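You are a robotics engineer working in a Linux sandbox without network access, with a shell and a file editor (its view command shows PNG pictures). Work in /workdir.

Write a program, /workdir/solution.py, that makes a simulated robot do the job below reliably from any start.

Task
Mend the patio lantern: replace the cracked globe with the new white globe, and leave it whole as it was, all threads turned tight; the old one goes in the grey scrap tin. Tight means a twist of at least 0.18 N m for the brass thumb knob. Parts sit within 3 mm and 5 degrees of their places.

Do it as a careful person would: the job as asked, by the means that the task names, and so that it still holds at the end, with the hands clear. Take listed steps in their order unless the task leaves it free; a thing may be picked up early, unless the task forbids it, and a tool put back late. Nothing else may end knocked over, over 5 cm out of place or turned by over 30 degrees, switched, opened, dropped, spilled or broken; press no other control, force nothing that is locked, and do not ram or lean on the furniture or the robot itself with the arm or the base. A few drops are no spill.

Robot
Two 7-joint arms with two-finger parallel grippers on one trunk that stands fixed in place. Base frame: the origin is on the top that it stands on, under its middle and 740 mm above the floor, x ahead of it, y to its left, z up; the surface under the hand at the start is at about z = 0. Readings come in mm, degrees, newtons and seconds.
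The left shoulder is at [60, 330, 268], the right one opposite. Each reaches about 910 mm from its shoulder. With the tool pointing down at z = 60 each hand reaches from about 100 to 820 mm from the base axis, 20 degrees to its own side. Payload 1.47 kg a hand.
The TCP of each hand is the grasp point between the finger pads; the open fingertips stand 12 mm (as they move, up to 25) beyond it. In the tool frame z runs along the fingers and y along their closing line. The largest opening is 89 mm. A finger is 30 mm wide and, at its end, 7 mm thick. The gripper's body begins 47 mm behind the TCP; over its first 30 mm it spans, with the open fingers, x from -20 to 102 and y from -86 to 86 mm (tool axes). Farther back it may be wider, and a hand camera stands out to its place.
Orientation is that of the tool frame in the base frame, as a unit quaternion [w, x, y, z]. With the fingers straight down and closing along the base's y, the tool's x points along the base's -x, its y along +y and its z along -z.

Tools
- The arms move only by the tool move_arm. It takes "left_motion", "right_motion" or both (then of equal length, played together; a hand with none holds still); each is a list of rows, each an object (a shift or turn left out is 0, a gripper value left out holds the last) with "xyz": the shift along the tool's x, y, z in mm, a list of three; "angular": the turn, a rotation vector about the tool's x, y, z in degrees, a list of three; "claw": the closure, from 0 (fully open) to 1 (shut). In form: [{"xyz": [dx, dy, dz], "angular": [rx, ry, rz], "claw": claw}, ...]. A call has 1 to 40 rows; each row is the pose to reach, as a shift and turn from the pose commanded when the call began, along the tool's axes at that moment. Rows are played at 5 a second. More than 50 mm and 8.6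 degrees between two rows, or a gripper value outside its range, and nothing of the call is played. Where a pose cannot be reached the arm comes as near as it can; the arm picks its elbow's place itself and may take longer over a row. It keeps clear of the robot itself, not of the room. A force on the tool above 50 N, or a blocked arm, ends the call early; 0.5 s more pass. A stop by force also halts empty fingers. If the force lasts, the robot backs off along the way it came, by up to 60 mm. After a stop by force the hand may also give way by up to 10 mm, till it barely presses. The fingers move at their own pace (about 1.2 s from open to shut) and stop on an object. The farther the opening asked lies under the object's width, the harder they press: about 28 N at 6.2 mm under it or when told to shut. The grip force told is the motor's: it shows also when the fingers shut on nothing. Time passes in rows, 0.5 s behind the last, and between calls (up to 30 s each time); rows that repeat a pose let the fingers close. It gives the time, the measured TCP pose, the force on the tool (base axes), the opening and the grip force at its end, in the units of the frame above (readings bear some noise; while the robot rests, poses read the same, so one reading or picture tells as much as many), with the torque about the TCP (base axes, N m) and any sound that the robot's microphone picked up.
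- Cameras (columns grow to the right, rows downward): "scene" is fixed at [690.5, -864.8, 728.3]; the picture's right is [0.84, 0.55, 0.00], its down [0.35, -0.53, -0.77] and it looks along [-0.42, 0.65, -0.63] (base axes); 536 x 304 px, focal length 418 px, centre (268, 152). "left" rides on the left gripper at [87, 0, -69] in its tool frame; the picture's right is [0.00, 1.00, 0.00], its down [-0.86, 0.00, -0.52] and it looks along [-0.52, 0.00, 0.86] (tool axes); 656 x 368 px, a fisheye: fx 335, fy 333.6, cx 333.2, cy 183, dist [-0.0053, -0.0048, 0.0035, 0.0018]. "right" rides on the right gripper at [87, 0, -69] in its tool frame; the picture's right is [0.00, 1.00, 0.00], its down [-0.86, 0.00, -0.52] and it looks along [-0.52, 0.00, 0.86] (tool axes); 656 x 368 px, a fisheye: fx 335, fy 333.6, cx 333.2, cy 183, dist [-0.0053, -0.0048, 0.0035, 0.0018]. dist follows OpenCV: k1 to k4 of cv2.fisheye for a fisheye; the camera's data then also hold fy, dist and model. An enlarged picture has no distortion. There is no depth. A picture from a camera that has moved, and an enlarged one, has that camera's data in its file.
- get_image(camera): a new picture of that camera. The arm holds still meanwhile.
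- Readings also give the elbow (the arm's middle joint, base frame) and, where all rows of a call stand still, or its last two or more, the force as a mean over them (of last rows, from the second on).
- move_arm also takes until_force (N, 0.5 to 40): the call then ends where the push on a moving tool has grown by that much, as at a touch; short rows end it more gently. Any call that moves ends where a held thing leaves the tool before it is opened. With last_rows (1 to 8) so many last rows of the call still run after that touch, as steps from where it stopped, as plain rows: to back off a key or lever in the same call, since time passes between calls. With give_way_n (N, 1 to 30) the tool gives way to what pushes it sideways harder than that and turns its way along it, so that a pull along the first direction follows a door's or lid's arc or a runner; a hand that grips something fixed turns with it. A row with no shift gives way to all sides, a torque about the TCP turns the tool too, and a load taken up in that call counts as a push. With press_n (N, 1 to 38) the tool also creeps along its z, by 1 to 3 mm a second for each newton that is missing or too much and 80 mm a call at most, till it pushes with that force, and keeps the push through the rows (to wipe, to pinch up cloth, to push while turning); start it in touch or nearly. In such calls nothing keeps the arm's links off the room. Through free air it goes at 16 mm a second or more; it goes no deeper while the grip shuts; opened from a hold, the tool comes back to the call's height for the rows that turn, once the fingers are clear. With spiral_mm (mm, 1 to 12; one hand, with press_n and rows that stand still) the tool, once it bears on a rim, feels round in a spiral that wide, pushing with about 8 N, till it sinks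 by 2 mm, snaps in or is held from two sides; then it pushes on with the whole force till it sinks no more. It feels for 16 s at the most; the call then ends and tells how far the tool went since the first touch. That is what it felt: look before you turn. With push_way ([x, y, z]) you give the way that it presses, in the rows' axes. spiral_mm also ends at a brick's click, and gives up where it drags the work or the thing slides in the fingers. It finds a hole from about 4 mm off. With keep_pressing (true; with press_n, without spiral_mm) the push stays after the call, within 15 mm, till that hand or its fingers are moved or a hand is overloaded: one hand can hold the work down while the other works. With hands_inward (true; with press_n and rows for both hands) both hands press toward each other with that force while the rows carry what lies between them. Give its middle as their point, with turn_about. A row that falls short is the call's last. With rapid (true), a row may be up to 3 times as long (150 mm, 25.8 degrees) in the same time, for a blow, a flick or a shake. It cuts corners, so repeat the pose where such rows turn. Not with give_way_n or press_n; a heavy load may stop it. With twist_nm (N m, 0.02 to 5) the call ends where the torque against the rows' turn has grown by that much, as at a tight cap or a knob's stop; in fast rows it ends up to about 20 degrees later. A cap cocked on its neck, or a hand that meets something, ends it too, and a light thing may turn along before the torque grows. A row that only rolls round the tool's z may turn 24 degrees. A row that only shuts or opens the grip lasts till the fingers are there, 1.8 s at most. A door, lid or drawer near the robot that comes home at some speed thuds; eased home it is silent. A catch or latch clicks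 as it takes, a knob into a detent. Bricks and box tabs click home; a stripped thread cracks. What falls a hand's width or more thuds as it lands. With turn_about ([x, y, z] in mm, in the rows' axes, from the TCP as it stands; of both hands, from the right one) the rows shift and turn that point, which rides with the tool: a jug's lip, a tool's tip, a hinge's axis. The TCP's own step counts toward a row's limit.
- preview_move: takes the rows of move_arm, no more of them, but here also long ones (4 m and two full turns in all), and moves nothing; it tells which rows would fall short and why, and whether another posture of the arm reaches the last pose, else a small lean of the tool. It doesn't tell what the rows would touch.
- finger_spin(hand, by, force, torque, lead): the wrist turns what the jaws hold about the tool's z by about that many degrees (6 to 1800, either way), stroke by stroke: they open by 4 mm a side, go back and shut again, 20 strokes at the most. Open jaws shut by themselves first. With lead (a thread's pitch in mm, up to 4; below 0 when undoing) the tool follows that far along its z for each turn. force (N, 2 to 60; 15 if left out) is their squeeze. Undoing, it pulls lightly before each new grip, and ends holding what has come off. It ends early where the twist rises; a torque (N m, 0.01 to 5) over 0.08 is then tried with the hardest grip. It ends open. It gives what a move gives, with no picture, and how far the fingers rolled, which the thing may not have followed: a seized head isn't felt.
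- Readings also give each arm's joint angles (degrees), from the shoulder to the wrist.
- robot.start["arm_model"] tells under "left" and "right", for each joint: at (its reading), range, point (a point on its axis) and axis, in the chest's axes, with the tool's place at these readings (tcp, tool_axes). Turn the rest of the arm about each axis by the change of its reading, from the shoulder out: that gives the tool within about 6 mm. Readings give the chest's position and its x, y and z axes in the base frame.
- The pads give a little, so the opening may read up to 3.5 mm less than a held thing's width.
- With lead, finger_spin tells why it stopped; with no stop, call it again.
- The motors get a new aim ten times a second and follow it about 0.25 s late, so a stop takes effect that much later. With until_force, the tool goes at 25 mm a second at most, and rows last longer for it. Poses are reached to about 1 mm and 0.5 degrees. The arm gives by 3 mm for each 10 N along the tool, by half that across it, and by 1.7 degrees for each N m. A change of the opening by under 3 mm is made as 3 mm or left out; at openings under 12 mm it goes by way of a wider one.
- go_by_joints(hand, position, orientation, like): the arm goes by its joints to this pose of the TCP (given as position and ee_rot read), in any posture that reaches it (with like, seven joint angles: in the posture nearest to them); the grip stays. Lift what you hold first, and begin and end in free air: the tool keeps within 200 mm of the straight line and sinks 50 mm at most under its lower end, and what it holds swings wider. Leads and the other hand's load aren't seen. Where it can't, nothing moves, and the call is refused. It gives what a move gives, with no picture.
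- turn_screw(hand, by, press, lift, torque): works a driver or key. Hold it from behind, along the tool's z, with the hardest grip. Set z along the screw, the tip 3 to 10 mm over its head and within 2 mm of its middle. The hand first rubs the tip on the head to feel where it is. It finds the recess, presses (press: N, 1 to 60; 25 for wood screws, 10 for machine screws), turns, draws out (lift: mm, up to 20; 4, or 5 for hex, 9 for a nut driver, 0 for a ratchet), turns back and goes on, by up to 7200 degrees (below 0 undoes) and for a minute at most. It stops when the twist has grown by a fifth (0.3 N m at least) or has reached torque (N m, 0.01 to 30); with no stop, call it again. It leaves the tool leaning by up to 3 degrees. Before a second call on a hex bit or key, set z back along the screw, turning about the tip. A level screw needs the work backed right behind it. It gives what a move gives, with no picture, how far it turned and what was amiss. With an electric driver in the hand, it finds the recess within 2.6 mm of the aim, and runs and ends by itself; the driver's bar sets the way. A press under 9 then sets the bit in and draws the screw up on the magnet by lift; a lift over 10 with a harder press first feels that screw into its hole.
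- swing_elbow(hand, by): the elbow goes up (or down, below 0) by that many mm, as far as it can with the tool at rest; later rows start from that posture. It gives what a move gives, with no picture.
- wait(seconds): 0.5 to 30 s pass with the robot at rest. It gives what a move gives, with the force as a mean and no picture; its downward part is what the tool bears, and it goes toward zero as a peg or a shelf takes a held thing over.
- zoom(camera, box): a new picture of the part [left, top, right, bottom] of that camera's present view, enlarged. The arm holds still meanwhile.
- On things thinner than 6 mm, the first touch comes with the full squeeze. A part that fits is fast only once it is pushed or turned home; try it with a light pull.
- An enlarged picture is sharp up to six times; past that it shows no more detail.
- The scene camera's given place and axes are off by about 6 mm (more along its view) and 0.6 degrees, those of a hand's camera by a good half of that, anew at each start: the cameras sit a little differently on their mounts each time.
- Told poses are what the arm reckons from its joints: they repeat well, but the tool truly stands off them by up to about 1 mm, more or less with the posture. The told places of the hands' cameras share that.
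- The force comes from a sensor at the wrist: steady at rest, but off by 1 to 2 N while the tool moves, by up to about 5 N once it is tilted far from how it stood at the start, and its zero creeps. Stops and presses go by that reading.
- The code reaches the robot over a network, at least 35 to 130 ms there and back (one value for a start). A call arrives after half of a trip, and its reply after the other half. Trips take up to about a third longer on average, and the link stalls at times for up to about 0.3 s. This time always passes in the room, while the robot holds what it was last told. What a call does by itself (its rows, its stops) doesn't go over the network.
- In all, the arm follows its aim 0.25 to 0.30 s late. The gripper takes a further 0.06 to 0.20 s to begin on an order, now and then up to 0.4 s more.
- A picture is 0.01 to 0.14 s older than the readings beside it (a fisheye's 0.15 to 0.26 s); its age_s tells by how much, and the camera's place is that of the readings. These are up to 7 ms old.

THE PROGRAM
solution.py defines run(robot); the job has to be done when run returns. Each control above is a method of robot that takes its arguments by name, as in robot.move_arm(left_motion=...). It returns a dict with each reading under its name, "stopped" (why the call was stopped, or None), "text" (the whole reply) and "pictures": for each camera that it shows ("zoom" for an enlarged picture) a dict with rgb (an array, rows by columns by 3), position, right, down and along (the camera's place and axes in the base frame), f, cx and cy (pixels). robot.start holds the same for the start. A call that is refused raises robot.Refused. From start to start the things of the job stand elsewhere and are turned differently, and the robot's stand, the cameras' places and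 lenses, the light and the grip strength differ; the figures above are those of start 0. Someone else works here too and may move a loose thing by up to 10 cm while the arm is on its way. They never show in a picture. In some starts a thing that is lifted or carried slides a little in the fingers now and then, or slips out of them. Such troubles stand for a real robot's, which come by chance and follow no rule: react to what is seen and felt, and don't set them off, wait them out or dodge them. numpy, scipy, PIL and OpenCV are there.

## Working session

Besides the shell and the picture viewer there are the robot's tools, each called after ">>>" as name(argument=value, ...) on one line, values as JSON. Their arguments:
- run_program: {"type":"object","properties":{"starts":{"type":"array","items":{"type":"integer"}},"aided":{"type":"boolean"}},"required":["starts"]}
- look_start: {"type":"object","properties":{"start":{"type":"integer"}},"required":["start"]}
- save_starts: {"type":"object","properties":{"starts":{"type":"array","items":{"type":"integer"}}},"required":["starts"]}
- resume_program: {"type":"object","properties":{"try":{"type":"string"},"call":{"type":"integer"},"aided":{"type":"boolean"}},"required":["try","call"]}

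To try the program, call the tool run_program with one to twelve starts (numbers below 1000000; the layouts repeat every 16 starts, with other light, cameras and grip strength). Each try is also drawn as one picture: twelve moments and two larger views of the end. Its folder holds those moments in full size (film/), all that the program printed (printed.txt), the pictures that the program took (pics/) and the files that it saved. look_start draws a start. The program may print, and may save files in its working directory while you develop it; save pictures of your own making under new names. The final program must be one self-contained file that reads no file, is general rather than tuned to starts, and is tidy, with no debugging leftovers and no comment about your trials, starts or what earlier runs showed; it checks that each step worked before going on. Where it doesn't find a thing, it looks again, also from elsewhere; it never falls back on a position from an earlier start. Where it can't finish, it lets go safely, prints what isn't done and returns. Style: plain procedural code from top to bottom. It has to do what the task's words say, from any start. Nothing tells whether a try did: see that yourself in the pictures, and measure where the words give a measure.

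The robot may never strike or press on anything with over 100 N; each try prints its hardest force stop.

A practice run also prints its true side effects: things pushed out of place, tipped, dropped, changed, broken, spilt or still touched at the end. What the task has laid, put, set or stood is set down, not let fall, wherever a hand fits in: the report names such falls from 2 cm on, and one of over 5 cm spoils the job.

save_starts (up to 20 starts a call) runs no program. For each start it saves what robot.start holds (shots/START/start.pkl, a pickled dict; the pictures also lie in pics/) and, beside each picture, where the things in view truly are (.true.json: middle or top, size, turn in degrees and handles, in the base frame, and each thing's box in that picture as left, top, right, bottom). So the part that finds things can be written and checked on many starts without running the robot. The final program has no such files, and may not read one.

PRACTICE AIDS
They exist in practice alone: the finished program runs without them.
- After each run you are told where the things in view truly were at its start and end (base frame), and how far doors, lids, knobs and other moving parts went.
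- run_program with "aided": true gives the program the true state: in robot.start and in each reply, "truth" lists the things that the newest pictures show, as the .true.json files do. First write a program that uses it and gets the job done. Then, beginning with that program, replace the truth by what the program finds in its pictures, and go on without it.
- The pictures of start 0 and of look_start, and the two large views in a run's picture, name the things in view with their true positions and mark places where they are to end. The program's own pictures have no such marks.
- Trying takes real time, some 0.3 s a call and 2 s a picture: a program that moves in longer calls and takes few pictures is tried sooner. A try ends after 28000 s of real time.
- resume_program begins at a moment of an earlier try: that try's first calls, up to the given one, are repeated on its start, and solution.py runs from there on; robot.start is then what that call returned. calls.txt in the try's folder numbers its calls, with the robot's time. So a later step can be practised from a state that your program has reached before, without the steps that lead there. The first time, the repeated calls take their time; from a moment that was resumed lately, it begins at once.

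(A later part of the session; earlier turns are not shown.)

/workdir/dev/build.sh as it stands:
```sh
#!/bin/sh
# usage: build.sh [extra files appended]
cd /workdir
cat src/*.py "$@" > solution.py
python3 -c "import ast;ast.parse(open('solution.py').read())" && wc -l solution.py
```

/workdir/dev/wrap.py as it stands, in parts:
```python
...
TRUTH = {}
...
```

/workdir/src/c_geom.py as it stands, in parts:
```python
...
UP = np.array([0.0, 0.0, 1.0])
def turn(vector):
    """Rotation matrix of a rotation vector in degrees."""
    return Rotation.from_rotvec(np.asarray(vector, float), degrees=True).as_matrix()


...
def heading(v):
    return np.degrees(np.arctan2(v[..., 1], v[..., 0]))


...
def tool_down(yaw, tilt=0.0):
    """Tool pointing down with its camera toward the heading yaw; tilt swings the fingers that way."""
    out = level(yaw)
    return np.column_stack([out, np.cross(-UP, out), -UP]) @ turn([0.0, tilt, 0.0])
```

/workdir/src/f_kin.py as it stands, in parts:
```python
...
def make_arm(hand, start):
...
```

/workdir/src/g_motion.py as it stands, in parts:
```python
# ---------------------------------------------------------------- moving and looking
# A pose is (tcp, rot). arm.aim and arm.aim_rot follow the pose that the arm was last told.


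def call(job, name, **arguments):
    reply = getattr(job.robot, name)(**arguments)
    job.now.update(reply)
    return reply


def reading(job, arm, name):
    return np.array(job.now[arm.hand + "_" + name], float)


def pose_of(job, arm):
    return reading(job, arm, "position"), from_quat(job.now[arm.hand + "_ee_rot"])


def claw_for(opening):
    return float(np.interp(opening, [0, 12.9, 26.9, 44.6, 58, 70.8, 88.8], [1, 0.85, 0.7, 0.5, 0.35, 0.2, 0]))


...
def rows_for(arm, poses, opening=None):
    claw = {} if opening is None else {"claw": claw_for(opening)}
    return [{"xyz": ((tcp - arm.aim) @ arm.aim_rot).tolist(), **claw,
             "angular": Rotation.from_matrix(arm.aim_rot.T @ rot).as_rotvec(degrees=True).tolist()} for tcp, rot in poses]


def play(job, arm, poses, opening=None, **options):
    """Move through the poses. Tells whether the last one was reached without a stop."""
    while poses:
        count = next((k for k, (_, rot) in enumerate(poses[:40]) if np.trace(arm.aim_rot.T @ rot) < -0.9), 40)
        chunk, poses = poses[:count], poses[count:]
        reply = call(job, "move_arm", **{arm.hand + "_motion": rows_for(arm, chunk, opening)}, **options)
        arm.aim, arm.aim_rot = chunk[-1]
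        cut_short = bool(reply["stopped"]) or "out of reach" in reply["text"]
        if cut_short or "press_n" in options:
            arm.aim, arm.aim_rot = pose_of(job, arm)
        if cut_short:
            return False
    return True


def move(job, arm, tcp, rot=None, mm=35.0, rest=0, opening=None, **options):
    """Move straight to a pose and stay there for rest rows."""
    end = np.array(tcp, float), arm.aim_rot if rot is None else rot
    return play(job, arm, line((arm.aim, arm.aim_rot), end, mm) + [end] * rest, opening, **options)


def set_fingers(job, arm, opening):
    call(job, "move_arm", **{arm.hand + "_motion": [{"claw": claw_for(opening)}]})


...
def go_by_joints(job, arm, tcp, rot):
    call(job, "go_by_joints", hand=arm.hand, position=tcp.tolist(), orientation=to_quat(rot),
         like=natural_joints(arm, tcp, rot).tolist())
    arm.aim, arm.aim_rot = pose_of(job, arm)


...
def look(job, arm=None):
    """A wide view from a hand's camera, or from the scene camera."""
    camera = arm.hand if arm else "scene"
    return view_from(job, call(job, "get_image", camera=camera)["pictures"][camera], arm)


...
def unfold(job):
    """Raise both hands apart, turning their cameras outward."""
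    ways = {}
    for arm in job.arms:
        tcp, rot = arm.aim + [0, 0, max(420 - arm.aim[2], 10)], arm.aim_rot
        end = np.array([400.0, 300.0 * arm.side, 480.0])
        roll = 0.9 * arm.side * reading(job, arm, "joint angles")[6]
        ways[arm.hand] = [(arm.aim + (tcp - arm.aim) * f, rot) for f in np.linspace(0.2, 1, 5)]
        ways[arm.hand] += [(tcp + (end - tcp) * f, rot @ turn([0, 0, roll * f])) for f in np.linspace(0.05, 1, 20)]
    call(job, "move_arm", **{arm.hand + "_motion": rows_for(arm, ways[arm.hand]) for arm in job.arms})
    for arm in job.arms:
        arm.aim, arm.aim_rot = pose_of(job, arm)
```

```bash
cd /workdir && cat >> src/g_motion.py <<'E'


def roll(job, arm, degrees, step=23.0, **options):
    """Turn the tool about its own axis; positive screws in."""
    count = int(np.ceil(abs(degrees) / step))
    return play(job, arm, [(arm.aim, arm.aim_rot @ turn([0, 0, degrees * (k + 1) / count])) for k in range(count)], **options)


def wrist_angle(job, arm):
    """The last joint's angle, counted the way that screws in."""
    return -arm.side * reading(job, arm, "joint angles")[6]
E
python3 - <<'E'
s=open('/workdir/src/g_motion.py').read()
s=s.replace("300.0 * arm.side, 480.0","230.0 * arm.side, 480.0").replace("roll = 0.9 * arm.side * reading(job, arm, \"joint angles\")[6]","unwind = -wrist_angle(job, arm)").replace("turn([0, 0, roll * f])","turn([0, 0, unwind * f])")
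open('/workdir/src/g_motion.py','w').write(s)
E
grep -n "unwind" src/g_motion.py
cat > dev/x_thread.py <<'E'

def st(job, arm, tag):
    k, b = TRUTH['brass thumb knob'], TRUTH['lantern base']
    print('%-8s t%.0f' % (tag, job.now['t']), reading(job, arm, 'position'), 'aim', arm.aim, 'j7 %.0f' % wrist_angle(job, arm), 'F', reading(job, arm, 'wrist_force'), 'Tz %.2f' % reading(job, arm, 'wrist_torque')[2], 'op', reading(job, arm, 'opening'), 'knob', k['centre'], k['yaw'], k['tilt'], 'base', b['centre'][:2], b['yaw'])

def run(robot):
    job = SimpleNamespace(robot=robot, now=dict(robot.start), arms=[make_arm(h, robot.start) for h in ("left", "right")])
    unfold(job)
    for arm in job.arms:
        go_by_joints(job, arm, np.array([330., 340 * arm.side, 680]), tool_down(0, 35)); look(job, arm)
    c = np.array(TRUTH['lantern base']['centre']) * [1, 1, 0]
    arm = min(job.arms, key=lambda a: np.linalg.norm(a.points[1] - c))
    rot = tool_down(heading(c - arm.points[1]))
    move(job, arm, c + [0, 0, 230], rot, rest=2, opening=45); look(job, arm)
    for d in ([0.5, 0, 0], [0.5, 0, 0], [0, 0.5, 0], [0, -1, 0], [0, 0, .5]):
        p = reading(job, arm, 'position'); move(job, arm, arm.aim + d); print('small', d, reading(job, arm, 'position') - p)
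    roll(job, arm, 130 - wrist_angle(job, arm)); rot = tool_down(heading(arm.aim_rot[:, 0]))
    move(job, arm, c + [0, 0, 170.5], rot, mm=10, rest=1); st(job, arm, 'down')
    set_fingers(job, arm, 0); st(job, arm, 'grip')
    for n in (8, 15, 22):
        play(job, arm, [(arm.aim, arm.aim_rot)] * 3, press_n=n); st(job, arm, 'press')
    call(job, 'wait', seconds=1); st(job, arm, 'wait')
    for k in range(6):
        roll(job, arm, -4, step=2, press_n=22); st(job, arm, 'loosen')
    turned = 24
    for k in range(9):
        a = wrist_angle(job, arm) + 130; roll(job, arm, -a, press_n=8); turned += a; st(job, arm, 'stroke')
        play(job, arm, [(arm.aim, arm.aim_rot)], press_n=1); st(job, arm, 'ease')
        z = reading(job, arm, 'position')[2]
        if turned > 1400:
            p = arm.aim.copy(); move(job, arm, p + [0, 0, 3], mm=1.5, rest=2); st(job, arm, 'pull %d' % turned)
            if reading(job, arm, 'wrist_force')[2] > -2.5: break
            move(job, arm, p, mm=1.5)
        set_fingers(job, arm, 37); st(job, arm, 'open')
        arm.aim, arm.aim_rot = pose_of(job, arm)
        move(job, arm, c + [0, 0, 170.5 + turned / 360 * 1.25], tool_down(heading(arm.aim_rot[:, 0])))
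        roll(job, arm, 130 - wrist_angle(job, arm)); set_fingers(job, arm, 0); st(job, arm, 'regrip')
    move(job, arm, arm.aim + [0, 0, 15], tool_down(heading(arm.aim_rot[:, 0])), mm=4, rest=2); st(job, arm, 'off')
    print('CALL', robot.k)
    d = np.array(TRUTH['lantern base']['centre']) - TRUTH['brass thumb knob']['centre']
    move(job, arm, arm.aim + [d[0], d[1], 0], rest=1); st(job, arm, 'aligned')
    c = np.array(TRUTH['lantern base']['centre']) * [1, 1, 0]
    move(job, arm, arm.aim - [0, 0, 22], mm=2, until_force=3); st(job, arm, 'touch')
    turned = 0
    for k in range(9):
        a = 130 - wrist_angle(job, arm); j = wrist_angle(job, arm)
        done = not roll(job, arm, a, step=15, press_n=8, twist_nm=0.06); st(job, arm, 'screw'); turned += wrist_angle(job, arm) - j
        if done: break
        play(job, arm, [(arm.aim, arm.aim_rot)], press_n=1); z = reading(job, arm, 'position')[2]
        set_fingers(job, arm, 37); arm.aim, arm.aim_rot = pose_of(job, arm)
        move(job, arm, c + [0, 0, z], tool_down(heading(arm.aim_rot[:, 0])))
        roll(job, arm, -130 - wrist_angle(job, arm)); set_fingers(job, arm, 0)
    print('turned', turned)
    for n in (15, 22):
        play(job, arm, [(arm.aim, arm.aim_rot)] * 3, press_n=n); st(job, arm, 'press')
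    for k in range(10):
        roll(job, arm, 3, step=1.5, press_n=22); st(job, arm, 'tight')
        if reading(job, arm, 'wrist_torque')[2] > 0.33: break
    play(job, arm, [(arm.aim, arm.aim_rot)] * 2, press_n=1); st(job, arm, 'ease')
    set_fingers(job, arm, 45); move(job, arm, arm.aim + [0, 0, 60]); st(job, arm, 'end')
E
dev/build.sh dev/x_thread.py dev/wrap.py
```

```text
122:        unwind = -wrist_angle(job, arm)
124:        ways[arm.hand] += [(tcp + (end - tcp) * f, rot @ turn([0, 0, unwind * f])) for f in np.linspace(0.05, 1, 20)]
636 solution.py
```

>>> run_program(starts=[2,15], aided=true)

```text
start 2: the program crashed; ended at 60 s after 43 calls; force stops 0; side effects: lantern knob is still touched; picture: runs/015_start2/film.png
truly, at the start (base frame, mm): lantern base middle [473.0, 282.0, 74.0], turned 80.0 degrees; new white globe middle [546.0, 124.0, 35.0], turned -10.0 degrees; wire guard middle [473.0, 282.0, 82.0], turned 80.0 degrees; lantern hood middle [473.0, 282.0, 131.0], turned 80.0 degrees; brass thumb knob middle [473.0, 282.0, 151.0], turned 80.0 degrees; cracked globe middle [473.0, 282.0, 79.0], turned 80.0 degrees; lantern scrap top [800.0, -20.0, 4.0], turned 180.0 degrees; lantern leaflet middle [654.0, -266.0, 133.0], turned -179.0 degrees
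truly, at the end (base frame, mm): lantern base middle [473.0, 284.0, 74.0], turned 83.0 degrees; new white globe middle [546.0, 124.0, 35.0], turned -10.0 degrees; wire guard middle [473.0, 284.0, 82.0], turned 83.0 degrees; lantern hood middle [473.0, 284.0, 132.0], turned 95.0 degrees; brass thumb knob middle [472.0, 284.0, 154.0], turned 21.0 degrees; cracked globe middle [473.0, 284.0, 80.0], turned 83.0 degrees; lantern scrap top [800.0, -20.0, 4.0], turned 180.0 degrees
Traceback (most recent call last):
  File "solution.py", line 634, in run
    try: _run(w)
         ~~~~^^^
  File "solution.py", line 566, in run
    a = wrist_angle(job, arm) + 130; roll(job, arm, -a, press_n=8); turned += a; st(job, arm, 'stroke')
                                     ~~~~^^^^^^^^^^^^^^^^^^^^^^^^^
  File "solution.py", line 534, in roll
    return play(job, arm, [(arm.aim, arm.aim_rot @ turn([0, 0, degrees * (k + 1) / count])) for k in range(count)], **options)
  File "solution.py", line 443, in play
    reply = call(job, "move_arm", **{arm.hand + "_motion": rows_for(arm, chunk, opening)}, **options)
  File "solution.py", line 408, in call
    reply = getattr(job.robot, name)(**arguments)
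  File "solution.py", line 616, in g
    r = f(**k); s.k += 1
Refused: row 1 steps farther than a row can; nothing moved

start 15: the program crashed; ended at 37 s after 27 calls; force stops 0; side effects: lantern knob is still touched; picture: runs/015_start15/film.png
truly, at the start (base frame, mm): lantern base middle [737.0, -170.0, 74.0], turned -124.0 degrees; new white globe middle [615.0, -108.0, 35.0], turned 54.0 degrees; wire guard middle [737.0, -170.0, 82.0], turned -124.0 degrees; lantern hood middle [737.0, -170.0, 131.0], turned -124.0 degrees; brass thumb knob middle [737.0, -170.0, 151.0], turned -124.0 degrees; cracked globe middle [737.0, -170.0, 79.0], turned -124.0 degrees; lantern scrap top [300.0, 20.0, 4.0], turned 0.0 degrees; lantern leaflet middle [530.0, 279.0, 133.0], turned -20.0 degrees; grey scrap tin middle [300.0, 20.0, 15.0], turned 0.0 degrees
truly, at the end (base frame, mm): lantern base middle [740.0, -170.0, 75.0], turned -121.0 degrees; new white globe middle [615.0, -108.0, 35.0], turned 54.0 degrees; wire guard middle [740.0, -170.0, 82.0], turned -121.0 degrees; lantern hood middle [740.0, -169.0, 132.0], turned -116.0 degrees; brass thumb knob middle [740.0, -168.0, 152.0], turned 32.0 degrees; cracked globe middle [740.0, -170.0, 80.0], turned -121.0 degrees; lantern scrap top [300.0, 20.0, 4.0], turned 0.0 degrees
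Traceback (most recent call last):
  File "solution.py", line 634, in run
    try: _run(w)
         ~~~~^^^
  File "solution.py", line 566, in run
    a = wrist_angle(job, arm) + 130; roll(job, arm, -a, press_n=8); turned += a; st(job, arm, 'stroke')
                                     ~~~~^^^^^^^^^^^^^^^^^^^^^^^^^
  File "solution.py", line 534, in roll
    return play(job, arm, [(arm.aim, arm.aim_rot @ turn([0, 0, degrees * (k + 1) / count])) for k in range(count)], **options)
  File "solution.py", line 443, in play
    reply = call(job, "move_arm", **{arm.hand + "_motion": rows_for(arm, chunk, opening)}, **options)
  File "solution.py", line 408, in call
    reply = getattr(job.robot, name)(**arguments)
  File "solution.py", line 616, in g
    r = f(**k); s.k += 1
Refused: row 1 steps farther than a row can; nothing moved
```

```bash
cd /workdir; cut -c1-200 runs/015_start2/log.txt | sed 's/  */ /g' | awk '!/^(open|regrip|ease)/ || NR<24'
```

```text
small [0.5, 0, 0] [ 1. 0.3 -0.3]
small [0.5, 0, 0] [ 0. -0.1 0. ]
small [0, 0.5, 0] [1. 0.6 1.1]
small [0, -1, 0] [-0.6 -1.4 -0.1]
small [0, 0, 0.5] [0. 0. 0.1]
down t21 [471.3 281.7 169.3] aim [473. 282. 170.5] j7 129 F [0.1 0. 0. ] Tz 0.00 op 44.8 knob [473.0, 282.0, 151.0] 80.0 0 base [473.0, 282.0] 80.0
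grip t22 [471.9 281.1 170.1] aim [473. 282. 170.5] j7 129 F [ 1.9 -2.1 0.4] Tz 0.00 op 26.8 knob [472.0, 283.0, 151.0] 80.0 0 base [473.0, 282.0] 80.0
press t24 [472.4 280.6 169.7] aim [472.4 280.6 169.7] j7 128 F [-0.4 -3. 8.5] Tz 0.06 op 26.8 knob [473.0, 282.0, 151.0] 80.0 0 base [473.0, 282.0] 80.0
press t25 [472.5 280.8 169.5] aim [472.5 280.8 169.5] j7 129 F [-4.9 -2.6 16.9] Tz 0.05 op 26.8 knob [473.0, 282.0, 151.0] 80.0 0 base [473.0, 282.0] 80.0
press t26 [473.1 281.2 167.2] aim [473.1 281.2 167.2] j7 128 F [-5.8 -2.4 19.5] Tz 0.08 op 26.8 knob [473.0, 282.0, 151.0] 80.0 0 base [473.0, 282.0] 80.0
wait t28 [473.2 281.2 167.2] aim [473.1 281.2 167.2] j7 129 F [-6. -2.2 19.6] Tz 0.06 op 26.8 knob [473.0, 282.0, 151.0] 80.0 0 base [473.0, 282.0] 80.0
loosen t29 [473.3 281.3 167.2] aim [473.3 281.3 167.2] j7 125 F [-5.3 -1. 21.4] Tz -0.21 op 26.8 knob [473.0, 282.0, 151.0] 82.0 0 base [473.0, 282.0] 80.0
loosen t30 [473.9 281.5 166.9] aim [473.9 281.5 166.9] j7 121 F [-5.2 -0.4 21.4] Tz -0.16 op 26.5 knob [473.0, 282.0, 151.0] 83.0 0 base [473.0, 282.0] 80.0
loosen t31 [474.2 281.9 166.9] aim [474.2 281.9 166.9] j7 117 F [-3.9 1.3 21.1] Tz -0.27 op 26.5 knob [473.0, 282.0, 151.0] 84.0 0 base [473.0, 282.0] 80.0
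loosen t32 [474.1 281.9 166.9] aim [474.1 281.9 166.9] j7 113 F [-4.2 1.1 21.1] Tz -0.21 op 26.5 knob [473.0, 282.0, 151.0] 88.0 0 base [473.0, 282.0] 80.0
loosen t33 [474.1 282. 166.9] aim [474.1 282. 166.9] j7 109 F [-4.3 0.6 21.1] Tz -0.10 op 26.5 knob [473.0, 282.0, 151.0] 92.0 0 base [473.0, 282.0] 80.0
loosen t34 [474.1 282. 167. ] aim [474.1 282. 167. ] j7 105 F [-4.7 1.1 21.1] Tz -0.06 op 26.5 knob [473.0, 282.0, 151.0] 96.0 0 base [473.0, 282.0] 80.0
stroke t37 [474.1 281.3 168. ] aim [474.1 281.3 168. ] j7 -129 F [ 0.8 -3.8 8.1] Tz -0.02 op 26.5 knob [473.0, 283.0, 152.0] -29.0 0 base [473.0, 282.0] 81.0
ease t38 [473.9 281.5 168.1] aim [473.9 281.5 168.1] j7 -129 F [ 2.1 -3.1 3.2] Tz -0.03 op 26.5 knob [473.0, 283.0, 152.0] -29.0 0 base [473.0, 283.0] 81.0
open t40 [473.8 281.4 168. ] aim [473.9 281.5 168.1] j7 -129 F [ 0.1 -0.1 0.2] Tz -0.01 op 36.4 knob [473.0, 282.0, 152.0] -29.0 0 base [473.0, 282.0] 81.0
regrip t46 [471.9 282.6 170.1] aim [473. 282. 171.4] j7 128 F [ 1.9 -2.1 0.5] Tz -0.01 op 26.8 knob [472.0, 284.0, 152.0] -29.0 1 base [473.0, 283.0] 81.0
stroke t49 [473.6 282.3 170.2] aim [473.6 282.3 170.2] j7 -128 F [ 1.6 -3.8 8.6] Tz -0.03 op 26.8 knob [473.0, 283.0, 153.0] -131.0 0 base [473.0, 283.0] 81.0
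ease t50 [473.1 282.8 170.5] aim [473.1 282.8 170.5] j7 -128 F [ 3. -2.9 3.7] Tz -0.02 op 26.8 knob [473.0, 283.0, 153.0] -131.0 0 base [473.0, 283.0] 81.0
Traceback (most recent call last):
 File "solution.py", line 634, in run
 try: _run(w)
 ~~~~^^^
 File "solution.py", line 566, in run
 a = wrist_angle(job, arm) + 130; roll(job, arm, -a, press_n=8); turned += a; st(job, arm, 'stroke')
 ~~~~^^^^^^^^^^^^^^^^^^^^^^^^^
 File "solution.py", line 534, in roll
 return play(job, arm, [(arm.aim, arm.aim_rot @ turn([0, 0, degrees * (k + 1) / count])) for k in range(count)], **options)
 File "solution.py", line 443, in play
 reply = call(job, "move_arm", **{arm.hand + "_motion": rows_for(arm, chunk, opening)}, **options)
 File "solution.py", line 408, in call
 reply = getattr(job.robot, name)(**arguments)
 File "solution.py", line 616, in g
 r = f(**k); s.k += 1
Refused: row 1 steps farther than a row can; nothing moved
```

```bash
cd /workdir && python3 - <<'E'
s=open('src/g_motion.py').read()
a=s.index('def play('); b=s.index('def move(')
s=s[:a]+'''def play(job, arm, poses, opening=None, **options):
    """Move through the poses. Tells whether the last one was reached without a stop."""
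    for first in range(0, len(poses), 40):
        chunk = poses[first:first + 40]
        reply = call(job, "move_arm", **{arm.hand + "_motion": rows_for(arm, chunk, opening)}, **options)
        arm.aim, arm.aim_rot = chunk[-1]
        if reply["stopped"] or "out of reach" in reply["text"]:
            arm.aim, arm.aim_rot = pose_of(job, arm)
            return False
        if "press_n" in options:
            along = arm.aim_rot[:, 2]
            arm.aim = arm.aim + along * ((pose_of(job, arm)[0] - arm.aim) @ along + GIVE * push(job, arm))
    return True


'''+s[b:]
s=s.replace('''def claw_for''','''def push(job, arm):
    """The force with which the tool presses along its fingers."""
    return float(-reading(job, arm, "wrist_force") @ arm.aim_rot[:, 2])


def claw_for''')
s=s.replace("was last told.\n","was last told.\n\nGIVE = 0.3    # mm that the arm yields along the tool for each newton\n")
open('src/g_motion.py','w').write(s)
s=open('dev/x_thread.py').read()
s=s.replace("'base', b['centre'][:2], b['yaw'])","'base', b['centre'][:2], b['yaw'], 'hood', TRUTH['lantern hood']['yaw'])")
s=s.replace("    for d in ([0.5","    for d in () and ([0.5")
s=s.replace("play(job, arm, [(arm.aim, arm.aim_rot)], press_n=1)","move(job, arm, arm.aim + UP * GIVE * push(job, arm))")
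s=s.replace("            p = arm.aim.copy()","            p = arm.aim.copy()")
a=s.index("    for n in (15, 22):")
s=s[:a]+'''    def regrip(z):
        move(job, arm, arm.aim + UP * GIVE * push(job, arm)); set_fingers(job, arm, 37); arm.aim, arm.aim_rot = pose_of(job, arm)
        c = np.array(TRUTH['lantern base']['centre']) * [1, 1, 0]
        move(job, arm, c + [0, 0, z], tool_down(heading(arm.aim_rot[:, 0]))); roll(job, arm, -wrist_angle(job, arm) + 1); set_fingers(job, arm, 0); st(job, arm, 'REGRIP')
    print('CALL', robot.k)
    regrip(171)
    play(job, arm, [(arm.aim, arm.aim_rot)] * 4, press_n=11)
    for k in range(10):
        roll(job, arm, 4, step=2, press_n=11); st(job, arm, 'clear')
    regrip(169)
    for n in (15, 25):
        play(job, arm, [(arm.aim, arm.aim_rot)] * 3, press_n=n); st(job, arm, 'press')
    for k in range(8):
        roll(job, arm, 4, step=2, press_n=25); st(job, arm, 'onhood')
    for k in range(12):
        roll(job, arm, -4, step=2, press_n=25); st(job, arm, 'back')
    move(job, arm, arm.aim + UP * GIVE * push(job, arm))
    set_fingers(job, arm, 45); move(job, arm, arm.aim + [0, 0, 60]); st(job, arm, 'end')
'''
open('dev/x_thread.py','w').write(s)
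E
dev/build.sh dev/x_thread.py dev/wrap.py
```

```text
654 solution.py
```

>>> run_program(starts=[2,15], aided=true)

```text
start 2: the program ran to its end; ended at 158 s after 111 calls; force stops 0; side effects: none; picture: runs/016_start2/film.png
truly, at the start (base frame, mm): lantern base middle [473.0, 282.0, 74.0], turned 80.0 degrees; new white globe middle [546.0, 124.0, 35.0], turned -10.0 degrees; wire guard middle [473.0, 282.0, 82.0], turned 80.0 degrees; lantern hood middle [473.0, 282.0, 131.0], turned 80.0 degrees; brass thumb knob middle [473.0, 282.0, 151.0], turned 80.0 degrees; cracked globe middle [473.0, 282.0, 79.0], turned 80.0 degrees; lantern scrap top [800.0, -20.0, 4.0], turned 180.0 degrees; lantern leaflet middle [654.0, -266.0, 133.0], turned -179.0 degrees
truly, at the end (base frame, mm): lantern base middle [474.0, 295.0, 74.0], turned -119.0 degrees; new white globe middle [546.0, 124.0, 35.0], turned -10.0 degrees; wire guard middle [476.0, 298.0, 82.0], turned -118.0 degrees; lantern hood middle [475.0, 295.0, 131.0], turned -83.0 degrees; brass thumb knob middle [474.0, 295.0, 155.0], turned 91.0 degrees; cracked globe middle [475.0, 296.0, 79.0], turned -118.0 degrees; lantern scrap top [800.0, -20.0, 4.0], turned 180.0 degrees

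start 15: the program ran to its end; ended at 144 s after 103 calls; force stops 0; side effects: none; picture: runs/016_start15/film.png
truly, at the start (base frame, mm): lantern base middle [737.0, -170.0, 74.0], turned -124.0 degrees; new white globe middle [615.0, -108.0, 35.0], turned 54.0 degrees; wire guard middle [737.0, -170.0, 82.0], turned -124.0 degrees; lantern hood middle [737.0, -170.0, 131.0], turned -124.0 degrees; brass thumb knob middle [737.0, -170.0, 151.0], turned -124.0 degrees; cracked globe middle [737.0, -170.0, 79.0], turned -124.0 degrees; lantern scrap top [300.0, 20.0, 4.0], turned 0.0 degrees; lantern leaflet middle [530.0, 279.0, 133.0], turned -20.0 degrees; grey scrap tin middle [300.0, 20.0, 15.0], turned 0.0 degrees
truly, at the end (base frame, mm): lantern base middle [740.0, -169.0, 74.0], turned -47.0 degrees; new white globe middle [615.0, -108.0, 35.0], turned 54.0 degrees; wire guard middle [741.0, -170.0, 82.0], turned -44.0 degrees; lantern hood middle [740.0, -169.0, 131.0], turned -63.0 degrees; brass thumb knob middle [740.0, -169.0, 155.0], turned -81.0 degrees; cracked globe middle [740.0, -169.0, 79.0], turned -45.0 degrees; lantern scrap top [300.0, 20.0, 4.0], turned 0.0 degrees
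```

```bash
cd /workdir; cat > dev/sq.sh <<'E'
sed -E 's/ aim \[[^]]*\]//; s/  */ /g; s/\.0([], ])/\1/g' "$@" | cut -c1-${W:-190}
E
sh dev/sq.sh runs/016_start2/log.txt | awk '!/^(open|regrip|ease)/' | tail -n +10
```

```text
loosen t28 [475. 283.8 167.2] j7 113 F [-4.7 3.2 21.4] Tz -0.28 op 26.5 knob [473, 282, 151] 86 0 base [473, 282] 80 hood 80.0
loosen t29 [474.9 283.9 167.2] j7 109 F [-5.7 2.9 21.6] Tz -0.18 op 26.5 knob [473, 282, 151] 90 0 base [473, 282] 80 hood 80.0
loosen t30 [474.8 283.9 167.3] j7 105 F [-5.4 2.7 22.1] Tz -0.07 op 26.5 knob [473, 282, 151] 94 0 base [473, 282] 80 hood 83.0
stroke t33 [474.7 281.9 168.8] j7 -129 F [ 3. -3.3 6.2] Tz -0.04 op 26.5 knob [473, 285, 153] -31 1 base [474, 284] 83 hood 99.0
stroke t44 [473.6 285.1 170.2] j7 -129 F [1.1 4.8 9.2] Tz -0.03 op 26.8 knob [475, 284, 153] -130 0 base [475, 284] 86 hood 101.0
stroke t55 [472.7 281.8 172.6] j7 -129 F [-2.1 3.2 10.1] Tz -0.04 op 26.5 knob [475, 277, 156] 97 4 base [472, 281] 94 hood 110.0
stroke t66 [473.2 277.2 171.8] j7 -128 F [-4. -2.7 8.9] Tz -0.04 op 26.8 knob [472, 278, 155] -24 1 base [471, 277] 106 hood 122.0
stroke t77 [475.5 282.5 176.5] j7 -129 F [ 2.2 -2.7 6.6] Tz -0.03 op 26.8 knob [471, 290, 159] -169 6 base [478, 283] 128 hood 144.0
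stroke t87 [469.3 282.8 173. ] j7 -129 F [-5.3 0.9 8.4] Tz -0.04 op 26.5 knob [470, 282, 158] -34 4 base [464, 282] -165 hood -149.0
pull 1551 t89 [469.5 282.5 173. ] j7 -129 F [-2.3 0.4 -3.1] Tz -0.02 op 26.5 knob [470, 281, 158] -33 4 base [464, 281] -165 hood -149.0
stroke t100 [477.5 279.9 177.4] j7 -129 F [ 0.1 -3. 7.9] Tz 0.00 op 26.8 knob [471, 290, 161] 140 10 base [479, 279] -117 hood -101.0
pull 1810 t102 [475.1 281.4 177.6] j7 -129 F [ 1.5 -1.9 0. ] Tz -0.02 op 26.8 knob [469, 292, 161] 141 11 base [478, 280] -118 hood -101.0
off t104 [474.7 282.5 192. ] j7 -129 F [ 0. -0.3 -8.5] Tz -0.01 op 26.8 knob [468, 293, 175] 141 1 base [469, 293] -119 hood -103.0
CALL 62
aligned t105 [475.9 282. 191.7] j7 -129 F [ 0.1 0. -8.7] Tz 0.00 op 26.8 knob [469, 293, 175] 141 1 base [470, 292] -119 hood -103.0
touch t108 [475.8 282.1 173.3] j7 -129 F [ 0.5 -0.6 -7.9] Tz 0.01 op 26.8 knob [469, 293, 156] 141 1 base [470, 293] -119 hood -103.0
 !! 65 109.5 ['stopped in row 4 (left hand): the torque grew by the amount asked; the commanded pose is now the measured one']
screw t110 [474.7 281.7 173. ] j7 -105 F [ 0.1 -0.2 -6. ] Tz -0.01 op 26.8 knob [473, 294, 156] 117 0 base [472, 294] -116 hood -100.0
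turned 23.89999999999999
CALL 65
REGRIP t116 [472.6 292.9 169.2] j7 0 F [-0.2 -3. 0.6] Tz -0.02 op 26.5 knob [472, 294, 156] 117 0 base [472, 293] -116 hood -100.0
clear t118 [472.7 292.7 168.9] j7 4 F [-4.3 -2.6 10.9] Tz 0.02 op 26.5 knob [473, 293, 156] 113 0 base [472, 293] -116 hood -100.0
clear t119 [472.8 292.7 168.8] j7 8 F [-4.7 -3. 10.9] Tz 0.02 op 26.5 knob [473, 293, 156] 109 0 base [472, 293] -116 hood -100.0
clear t120 [473.1 292.8 168.8] j7 12 F [-4.1 -2.5 9.1] Tz 0.02 op 26.5 knob [473, 293, 156] 105 0 base [473, 293] -116 hood -100.0
clear t121 [473.2 293. 168.8] j7 16 F [-4.7 -2.4 11. ] Tz 0.01 op 26.5 knob [473, 294, 156] 101 0 base [473, 293] -116 hood -100.0
clear t122 [472.9 293. 168.7] j7 20 F [-5.3 -2.7 11.4] Tz 0.01 op 26.5 knob [473, 294, 156] 97 0 base [473, 294] -116 hood -100.0
clear t123 [473.2 293.1 168.7] j7 24 F [-4.9 -1.5 10.5] Tz -0.02 op 26.5 knob [473, 294, 156] 93 0 base [473, 294] -116 hood -100.0
clear t124 [472.8 293.1 168.6] j7 28 F [-5.1 -0.8 11.8] Tz 0.02 op 26.5 knob [473, 294, 155] 89 0 base [472, 294] -116 hood -100.0
clear t125 [472.9 293. 168.6] j7 32 F [-5.2 -1. 11.6] Tz 0.01 op 26.5 knob [473, 294, 155] 85 0 base [473, 294] -116 hood -100.0
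clear t126 [472.9 293.1 168.5] j7 36 F [-5.1 -0.7 11.6] Tz 0.02 op 26.5 knob [473, 294, 155] 81 0 base [473, 294] -116 hood -100.0
clear t127 [472.9 293.2 168.5] j7 40 F [-4.1 -2.2 11.1] Tz 0.02 op 26.5 knob [473, 294, 155] 77 0 base [473, 294] -116 hood -100.0
REGRIP t133 [471.7 293.4 167.2] j7 2 F [-0.6 -2.4 1.8] Tz -0.01 op 26.8 knob [473, 294, 155] 77 0 base [473, 294] -116 hood -99.0
press t134 [472.1 293.4 167.2] j7 1 F [-7.5 -1.2 15.4] Tz -0.01 op 26.8 knob [473, 294, 155] 77 0 base [473, 294] -116 hood -99.0
press t135 [473.2 293.6 167.3] j7 2 F [-10.1 -1. 25.9] Tz -0.02 op 26.8 knob [474, 294, 156] 77 0 base [473, 294] -116 hood -99.0
onhood t136 [473.3 293.7 167.3] j7 5 F [-8.6 -0.9 23.6] Tz 0.00 op 26.8 knob [474, 294, 156] 73 1 base [473, 294] -117 hood -103.0
onhood t137 [473.9 293.5 167.4] j7 9 F [-9.7 -0.1 25.5] Tz 0.04 op 26.8 knob [475, 294, 156] 69 1 base [474, 294] -117 hood -107.0
onhood t138 [474.4 294.1 167.5] j7 13 F [-9.8 0.5 25.8] Tz 0.03 op 26.8 knob [475, 294, 156] 65 1 base [474, 294] -117 hood -111.0
onhood t139 [473.9 294.4 167.4] j7 17 F [-9.7 0.9 25.7] Tz 0.03 op 26.8 knob [475, 295, 156] 61 1 base [474, 295] -118 hood -115.0
onhood t140 [473.7 294.9 167.3] j7 21 F [-8.8 1.5 25.4] Tz 0.04 op 26.8 knob [474, 295, 156] 57 0 base [474, 295] -118 hood -119.0
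onhood t141 [473.9 295.2 167.2] j7 25 F [-8.6 1.6 24.9] Tz 0.02 op 26.8 knob [474, 295, 156] 53 0 base [474, 295] -119 hood -123.0
onhood t142 [474.5 295.1 167.2] j7 29 F [-7.8 2.5 25.3] Tz 0.02 op 26.8 knob [475, 295, 156] 49 1 base [474, 296] -119 hood -127.0
onhood t143 [474.7 295.3 167.2] j7 33 F [-8.8 3.2 25.2] Tz 0.01 op 26.8 knob [475, 295, 156] 45 1 base [474, 296] -120 hood -131.0
back t144 [474.7 295.3 167.2] j7 30 F [-8.7 2.7 25.4] Tz -0.07 op 26.8 knob [475, 296, 156] 49 0 base [475, 296] -120 hood -127.0
back t145 [474.6 295.2 167.2] j7 25 F [-7.6 2.9 23.5] Tz -0.06 op 26.8 knob [475, 296, 156] 53 0 base [475, 296] -120 hood -123.0
back t146 [474.6 295.2 167.1] j7 22 F [-8.3 2.5 24.8] Tz -0.05 op 26.8 knob [475, 296, 156] 56 0 base [475, 296] -120 hood -119.0
back t147 [474.3 295.1 167.1] j7 18 F [-9.3 3. 25.7] Tz -0.07 op 26.8 knob [475, 296, 155] 60 0 base [474, 296] -120 hood -115.0
back t148 [474.1 294.9 167. ] j7 13 F [-8.4 2.8 25.3] Tz -0.06 op 26.8 knob [475, 296, 155] 64 0 base [474, 296] -119 hood -111.0
back t149 [474. 294.9 167. ] j7 9 F [-9.1 2.5 25.4] Tz -0.06 op 26.8 knob [475, 296, 155] 68 0 base [474, 296] -119 hood -107.0
back t150 [474. 294.7 167. ] j7 5 F [-7.9 2.7 25.3] Tz -0.07 op 26.8 knob [475, 295, 155] 73 0 base [474, 296] -119 hood -103.0
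back t151 [474. 294.6 167. ] j7 2 F [-8.3 2.4 25.1] Tz -0.07 op 26.8 knob [475, 295, 155] 76 0 base [474, 296] -119 hood -99.0
back t152 [473.9 294.6 167. ] j7 -3 F [-8.1 1.5 25.2] Tz -0.06 op 26.8 knob [475, 295, 155] 80 0 base [474, 295] -119 hood -95.0
back t153 [474. 294.5 167. ] j7 -6 F [-7.3 0.8 24.6] Tz -0.07 op 26.5 knob [475, 295, 155] 84 0 base [474, 295] -119 hood -91.0
back t154 [473.9 294.4 167. ] j7 -11 F [-6.9 0.9 24.6] Tz -0.06 op 26.5 knob [475, 295, 155] 88 0 base [474, 295] -119 hood -87.0
back t155 [474.1 294.4 167. ] j7 -14 F [-8. 0.6 26.7] Tz -0.07 op 26.5 knob [475, 295, 155] 91 0 base [475, 295] -119 hood -84.0
end t158 [471.6 294.3 220.7] j7 -14 F [-0.1 0. 0.1] Tz -0.03 op 44.8 knob [474, 295, 155] 91 0 base [474, 295] -119 hood -83.0
```

```bash
cd /workdir && sh dev/sq.sh runs/016_start2/log.txt | sed -n '12,32p'; echo; sh dev/sq.sh runs/016_start15/log.txt | awk '!/^(open|ease|back|onhood|clear)/' | sed -n '2,36p'
```

```text
loosen t30 [474.8 283.9 167.3] j7 105 F [-5.4 2.7 22.1] Tz -0.07 op 26.5 knob [473, 282, 151] 94 0 base [473, 282] 80 hood 83.0
stroke t33 [474.7 281.9 168.8] j7 -129 F [ 3. -3.3 6.2] Tz -0.04 op 26.5 knob [473, 285, 153] -31 1 base [474, 284] 83 hood 99.0
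ease t34 [474.1 282.1 168.6] j7 -129 F [ 3.2 -2.8 4. ] Tz -0.03 op 26.5 knob [472, 285, 153] -31 1 base [474, 284] 83 hood 99.0
open t36 [474.2 281.9 168.4] j7 -129 F [ 0.1 -0.3 0.2] Tz -0.01 op 36.4 knob [475, 283, 152] -29 0 base [475, 283] 83 hood 99.0
regrip t41 [472.3 282.2 169.8] j7 129 F [ 1.9 -1.5 0.6] Tz -0.01 op 26.8 knob [474, 285, 152] -30 1 base [474, 284] 83 hood 99.0
stroke t44 [473.6 285.1 170.2] j7 -129 F [1.1 4.8 9.2] Tz -0.03 op 26.8 knob [475, 284, 153] -130 0 base [475, 284] 86 hood 101.0
ease t45 [473.5 285.1 170.3] j7 -129 F [2. 3.4 4.1] Tz 0.02 op 26.8 knob [474, 284, 153] -130 0 base [475, 284] 86 hood 102.0
open t46 [473.6 285.6 170.1] j7 -129 F [-0.2 0. 0. ] Tz 0.00 op 36.4 knob [475, 285, 153] -130 0 base [475, 285] 86 hood 102.0
regrip t51 [470.9 279. 169.5] j7 129 F [ 1.4 -0.5 0.2] Tz -0.04 op 26.5 knob [475, 284, 153] -162 0 base [475, 284] 85 hood 101.0
stroke t55 [472.7 281.8 172.6] j7 -129 F [-2.1 3.2 10.1] Tz -0.04 op 26.5 knob [475, 277, 156] 97 4 base [472, 281] 94 hood 110.0
ease t55 [471.2 281.4 172.5] j7 -129 F [-0.7 2.9 4.9] Tz 0.02 op 26.5 knob [474, 277, 156] 97 3 base [471, 281] 95 hood 111.0
open t57 [470.8 282.2 172.2] j7 -129 F [ 0.2 -0.2 -0.1] Tz -0.01 op 36.4 knob [468, 284, 154] 99 0 base [468, 284] 95 hood 111.0
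regrip t63 [473. 279.3 171.9] j7 128 F [-1.8 2.1 2. ] Tz -0.01 op 26.8 knob [472, 280, 155] 79 2 base [470, 282] 95 hood 111.0
stroke t66 [473.2 277.2 171.8] j7 -128 F [-4. -2.7 8.9] Tz -0.04 op 26.8 knob [472, 278, 155] -24 1 base [471, 277] 106 hood 122.0
ease t67 [472.9 277.3 171.8] j7 -128 F [-1.5 -2.7 2.9] Tz -0.01 op 26.8 knob [472, 278, 155] -24 1 base [471, 277] 107 hood 122.0
open t68 [472.9 277.1 171.8] j7 -129 F [ 0. -0.3 0. ] Tz -0.01 op 36.7 knob [470, 276, 154] -24 0 base [470, 276] 107 hood 122.0
regrip t73 [473.9 282.6 173.3] j7 129 F [ 2.1 -2.1 1. ] Tz 0.01 op 26.8 knob [468, 278, 155] -67 1 base [469, 277] 106 hood 122.0
stroke t77 [475.5 282.5 176.5] j7 -129 F [ 2.2 -2.7 6.6] Tz -0.03 op 26.8 knob [471, 290, 159] -169 6 base [478, 283] 128 hood 144.0
ease t77 [474.8 283.3 176.6] j7 -129 F [ 2. -2.6 3.9] Tz -0.03 op 26.8 knob [470, 290, 159] -169 7 base [477, 284] 128 hood 144.0
open t79 [474.8 283. 176.4] j7 -129 F [-0.1 -0.2 0.1] Tz -0.01 op 36.4 knob [484, 278, 155] -157 0 base [484, 278] 128 hood 144.0
regrip t84 [471.9 282.1 173.4] j7 128 F [ 2.3 -1.5 1.4] Tz 0.00 op 26.8 knob [473, 284, 158] 67 5 base [479, 280] 126 hood 142.0

down t18 [ 736.9 -169.9 169.8] j7 127 F [ 0.2 -0.1 0. ] Tz 0.00 op 45.1 knob [737, -170, 151] -124 0 base [737, -170] -124 hood -124.0
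grip t20 [ 737.4 -170.3 170. ] j7 127 F [ 2.4 -0.6 0.5] Tz 0.00 op 26.9 knob [737, -170, 151] -124 0 base [737, -170] -124 hood -124.0
press t21 [ 737.7 -170.5 169.8] j7 127 F [ 2.8 -0.9 6.7] Tz 0.04 op 26.9 knob [737, -170, 151] -124 0 base [737, -170] -124 hood -124.0
press t22 [ 737.7 -170.5 169.7] j7 127 F [-1.6 -1.6 14.1] Tz 0.04 op 26.9 knob [737, -170, 151] -124 0 base [737, -170] -124 hood -124.0
press t23 [ 738.1 -169.9 167.8] j7 127 F [-4.4 -2.1 18.3] Tz 0.07 op 26.9 knob [737, -170, 151] -124 0 base [737, -170] -124 hood -124.0
wait t25 [ 738.1 -169.9 167.8] j7 127 F [-4.2 -2. 18.2] Tz 0.07 op 26.9 knob [737, -170, 151] -124 0 base [737, -170] -124 hood -124.0
loosen t26 [ 738.2 -169.3 167.6] j7 124 F [-3.7 -0.8 21.1] Tz -0.13 op 26.5 knob [737, -170, 151] -123 0 base [737, -170] -124 hood -124.0
loosen t27 [ 738.3 -168.8 167.6] j7 120 F [-4.2 -0.5 21.9] Tz -0.25 op 26.5 knob [737, -170, 151] -122 0 base [737, -170] -124 hood -124.0
loosen t28 [ 738.5 -168. 167.4] j7 116 F [-3.7 -0.7 22.2] Tz -0.30 op 26.9 knob [737, -170, 151] -122 0 base [737, -170] -124 hood -124.0
loosen t29 [ 738.5 -167. 167.6] j7 112 F [-2.7 1.2 21.6] Tz -0.27 op 26.9 knob [737, -170, 151] -121 0 base [737, -170] -124 hood -124.0
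loosen t30 [ 738.4 -166.5 167.6] j7 109 F [-4.5 1.7 23. ] Tz -0.35 op 26.5 knob [737, -170, 151] -121 0 base [737, -170] -124 hood -124.0
loosen t31 [ 738. -166.6 167.5] j7 105 F [-5.3 0.8 22.1] Tz -0.31 op 26.5 knob [738, -170, 151] -117 0 base [737, -170] -124 hood -124.0
stroke t34 [ 739.4 -171.8 169.5] j7 -121 F [ 4.5 -2. 8. ] Tz -0.02 op 26.5 knob [735, -169, 153] 118 2 base [737, -170] -120 hood -114.0
regrip t42 [ 736. -168.7 169. ] j7 119 F [ 3.8 -1.1 3.2] Tz 0.00 op 26.5 knob [735, -169, 153] 100 2 base [737, -170] -121 hood -175.0
stroke t45 [ 735.3 -164.7 168.7] j7 -119 F [3.5 2.6 9.2] Tz -0.02 op 26.5 knob [734, -163, 153] -12 0 base [735, -163] -107 hood -148.0
regrip t52 [ 735.1 -173.1 168.6] j7 119 F [-2.3 0.5 1.4] Tz 0.03 op 26.5 knob [738, -163, 153] -86 1 base [737, -163] -108 hood 141.0
stroke t56 [ 736.3 -171. 172.7] j7 -120 F [-2.4 3.3 9.4] Tz -0.01 op 26.5 knob [743, -177, 157] 164 7 base [735, -171] -93 hood -49.0
regrip t62 [ 735.5 -172.4 171.2] j7 120 F [-4.4 0. 4.6] Tz 0.05 op 27.5 knob [738, -166, 156] 110 4 base [732, -166] -93 hood -135.0
stroke t66 [ 735.6 -171.9 169.7] j7 -119 F [-5.6 -0.3 10.4] Tz -0.04 op 26.9 knob [740, -175, 155] -2 2 base [737, -175] -77 hood -109.0
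regrip t73 [ 738. -170.6 169.9] j7 120 F [-2.4 0.7 1.1] Tz -0.01 op 26.9 knob [735, -176, 154] -40 1 base [734, -176] -75 hood -107.0
stroke t76 [ 740.4 -173.6 172.5] j7 -120 F [ 3.4 -0.5 7.7] Tz -0.03 op 26.9 knob [735, -169, 157] -151 5 base [741, -173] -54 hood -85.0
regrip t84 [ 735.4 -168.1 172.7] j7 120 F [3.1 0. 1.1] Tz 0.03 op 26.9 knob [733, -175, 157] 93 5 base [739, -176] -55 hood -88.0
stroke t87 [ 738.3 -169.2 171.5] j7 -120 F [ 4.3 -1.2 9.1] Tz -0.04 op 26.5 knob [732, -164, 157] -17 4 base [738, -166] -44 hood -77.0
pull 1506 t89 [ 737. -168.5 171.8] j7 -120 F [3.8 0. 2.8] Tz -0.04 op 26.5 knob [731, -163, 158] -17 4 base [737, -166] -44 hood -77.0
off t91 [ 736. -167.3 185.3] j7 -120 F [1.1 0.9 1.5] Tz 0.04 op 25.6 knob [740, -170, 155] -17 0 base [740, -170] -46 hood -81.0
CALL 54
aligned t92 [ 736. -167.3 185.3] j7 -120 F [1.8 1.8 2.5] Tz 0.04 op 25.6 knob [739, -170, 155] -17 0 base [740, -170] -46 hood -81.0
touch t93 [ 735.9 -167.3 185.3] j7 -120 F [1.7 1.2 1. ] Tz 0.01 op 25.6 knob [739, -170, 155] -17 0 base [739, -170] -46 hood -81.0
 !! 57 94 ['stopped in row 4 (right hand): the torque grew by the amount asked; the commanded pose is now the measured one']
screw t94 [ 737.1 -166.8 185.5] j7 -97 F [1.3 0.9 1.3] Tz 0.03 op 25.6 knob [739, -171, 155] -41 0 base [739, -171] -46 hood -82.0
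turned 22.799999999999997
CALL 57
REGRIP t101 [ 739.5 -170.9 170.6] j7 -3 F [ 1.1 -2.1 0.3] Tz 0.00 op 26.5 knob [739, -170, 155] -41 0 base [739, -170] -46 hood -82.0
REGRIP t118 [ 739.4 -169.9 162.7] j7 3 F [0. 0.3 0.1] Tz 0.00 op 31.9 knob [740, -170, 155] -81 0 base [740, -170] -47 hood -83.0
press t120 [ 740.9 -169.8 162.8] j7 3 F [-5.9 -0.7 14.3] Tz 0.01 op 31.9 knob [740, -169, 155] -81 0 base [740, -170] -47 hood -83.0
```

```bash
cd /workdir && cat > dev/x_free.py <<'E'

def st(job, arm, tag):
    k, b = TRUTH['brass thumb knob'], TRUTH['lantern base']
    print('%-6s t%.0f' % (tag, job.now['t']), 'err', reading(job, arm, 'position') - arm.aim, 'lean', np.degrees(pose_of(job, arm)[1][:2, 2]), 'F', reading(job, arm, 'wrist_force').round(), 'T%.2f' % reading(job, arm, 'wrist_torque')[2], 'knob', (np.array(k['centre']) - reading(job, arm, 'position')).round(), k['yaw'], k['tilt'], 'base', b['centre'][:2], b['yaw'])
def err(job, arm): return (reading(job, arm, 'position') - arm.aim).round(1).tolist()
def run(robot):
    job = SimpleNamespace(robot=robot, now=dict(robot.start), arms=[make_arm(h, robot.start) for h in ("left", "right")])
    unfold(job)
    for arm in job.arms:
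        go_by_joints(job, arm, np.array([330., 340 * arm.side, 680]), tool_down(0, 35)); look(job, arm)
    c = np.array(TRUTH['lantern base']['centre']) * [1, 1, 0]
    arm = min(job.arms, key=lambda a: np.linalg.norm(a.points[1] - c))
    rot = tool_down(heading(c - arm.points[1]))
    move(job, arm, c + [0, 0, 230], rot, rest=2, opening=45); look(job, arm); print('arrive', err(job, arm))
    roll(job, arm, 90 - wrist_angle(job, arm))
    for step in (23, 11, 6):
        out = []
        for a in (-180, 180): roll(job, arm, a, step); out.append(err(job, arm))
        call(job, 'wait', seconds=1); print('roll', step, out, 'wait', err(job, arm))
    out = []
    for k in range(6): roll(job, arm, -30, 15); out.append(err(job, arm))
    print('by30', out); roll(job, arm, 180)
    out = []
    for k in range(6): move(job, arm, arm.aim + [0, 0, -3], mm=1.5); out.append(err(job, arm))
    print('down3', out)
    for size in (0.4, 1.0):
        out = []
        for k in range(6):
            p = reading(job, arm, 'position'); move(job, arm, arm.aim + [0, size * (1 if k < 3 else -1), 0]); out.append((reading(job, arm, 'position') - p).round(1).tolist())
        print('y', size, out)
    out = []
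    for k in range(5): move(job, arm, arm.aim); out.append(err(job, arm))
    print('still', out)
    move(job, arm, c + [0, 0, 170.5], mm=10, rest=1); set_fingers(job, arm, 0); st(job, arm, 'grip')
    for n in (12, 22): play(job, arm, [(arm.aim, arm.aim_rot)] * 3, press_n=n)
    roll(job, arm, -36, step=3, press_n=22); st(job, arm, 'loose')
    turned = 36
    for k, opt in enumerate([dict(step=20, press_n=8, give_way_n=1)] * 3 + [dict(step=10, press_n=8, give_way_n=1)] * 2 + [dict(step=10, press_n=8)] * 2):
        a = wrist_angle(job, arm) + 90; roll(job, arm, -a, **opt); turned += a; st(job, arm, 'stroke')
        move(job, arm, arm.aim + UP * GIVE * push(job, arm)); set_fingers(job, arm, 42); st(job, arm, ' open')
        roll(job, arm, 90 - wrist_angle(job, arm)); set_fingers(job, arm, 0); st(job, arm, ' grip')
    set_fingers(job, arm, 45); move(job, arm, arm.aim + [0, 0, 60]); st(job, arm, 'end')
E
dev/build.sh dev/x_free.py dev/wrap.py
```

```text
625 solution.py
```

>>> run_program(starts=[2,15], aided=true)

```text
start 2: the program ran to its end; ended at 145 s after 89 calls; force stops 0; side effects: none; picture: runs/017_start2/film.png
truly, at the start (base frame, mm): lantern base middle [473.0, 282.0, 74.0], turned 80.0 degrees; new white globe middle [546.0, 124.0, 35.0], turned -10.0 degrees; wire guard middle [473.0, 282.0, 82.0], turned 80.0 degrees; lantern hood middle [473.0, 282.0, 131.0], turned 80.0 degrees; brass thumb knob middle [473.0, 282.0, 151.0], turned 80.0 degrees; cracked globe middle [473.0, 282.0, 79.0], turned 80.0 degrees; lantern scrap top [800.0, -20.0, 4.0], turned 180.0 degrees; lantern leaflet middle [654.0, -266.0, 133.0], turned -179.0 degrees
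truly, at the end (base frame, mm): lantern base middle [480.0, 282.0, 74.0], turned 102.0 degrees; new white globe middle [546.0, 124.0, 35.0], turned -10.0 degrees; wire guard middle [478.0, 282.0, 82.0], turned 102.0 degrees; lantern hood middle [480.0, 283.0, 131.0], turned -130.0 degrees; brass thumb knob middle [480.0, 282.0, 155.0], turned 49.0 degrees; cracked globe middle [479.0, 282.0, 79.0], turned 102.0 degrees; lantern scrap top [800.0, -20.0, 4.0], turned 180.0 degrees

start 15: the program ran to its end; ended at 150 s after 89 calls; force stops 0; side effects: none; picture: runs/017_start15/film.png
truly, at the start (base frame, mm): lantern base middle [737.0, -170.0, 74.0], turned -124.0 degrees; new white globe middle [615.0, -108.0, 35.0], turned 54.0 degrees; wire guard middle [737.0, -170.0, 82.0], turned -124.0 degrees; lantern hood middle [737.0, -170.0, 131.0], turned -124.0 degrees; brass thumb knob middle [737.0, -170.0, 151.0], turned -124.0 degrees; cracked globe middle [737.0, -170.0, 79.0], turned -124.0 degrees; lantern scrap top [300.0, 20.0, 4.0], turned 0.0 degrees; lantern leaflet middle [530.0, 279.0, 133.0], turned -20.0 degrees; grey scrap tin middle [300.0, 20.0, 15.0], turned 0.0 degrees
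truly, at the end (base frame, mm): lantern base middle [739.0, -174.0, 74.0], turned -117.0 degrees; new white globe middle [615.0, -108.0, 35.0], turned 54.0 degrees; wire guard middle [739.0, -174.0, 82.0], turned -117.0 degrees; lantern hood middle [739.0, -175.0, 131.0], turned -65.0 degrees; brass thumb knob middle [739.0, -174.0, 152.0], turned 44.0 degrees; cracked globe middle [739.0, -174.0, 79.0], turned -117.0 degrees; lantern scrap top [300.0, 20.0, 4.0], turned 0.0 degrees
```

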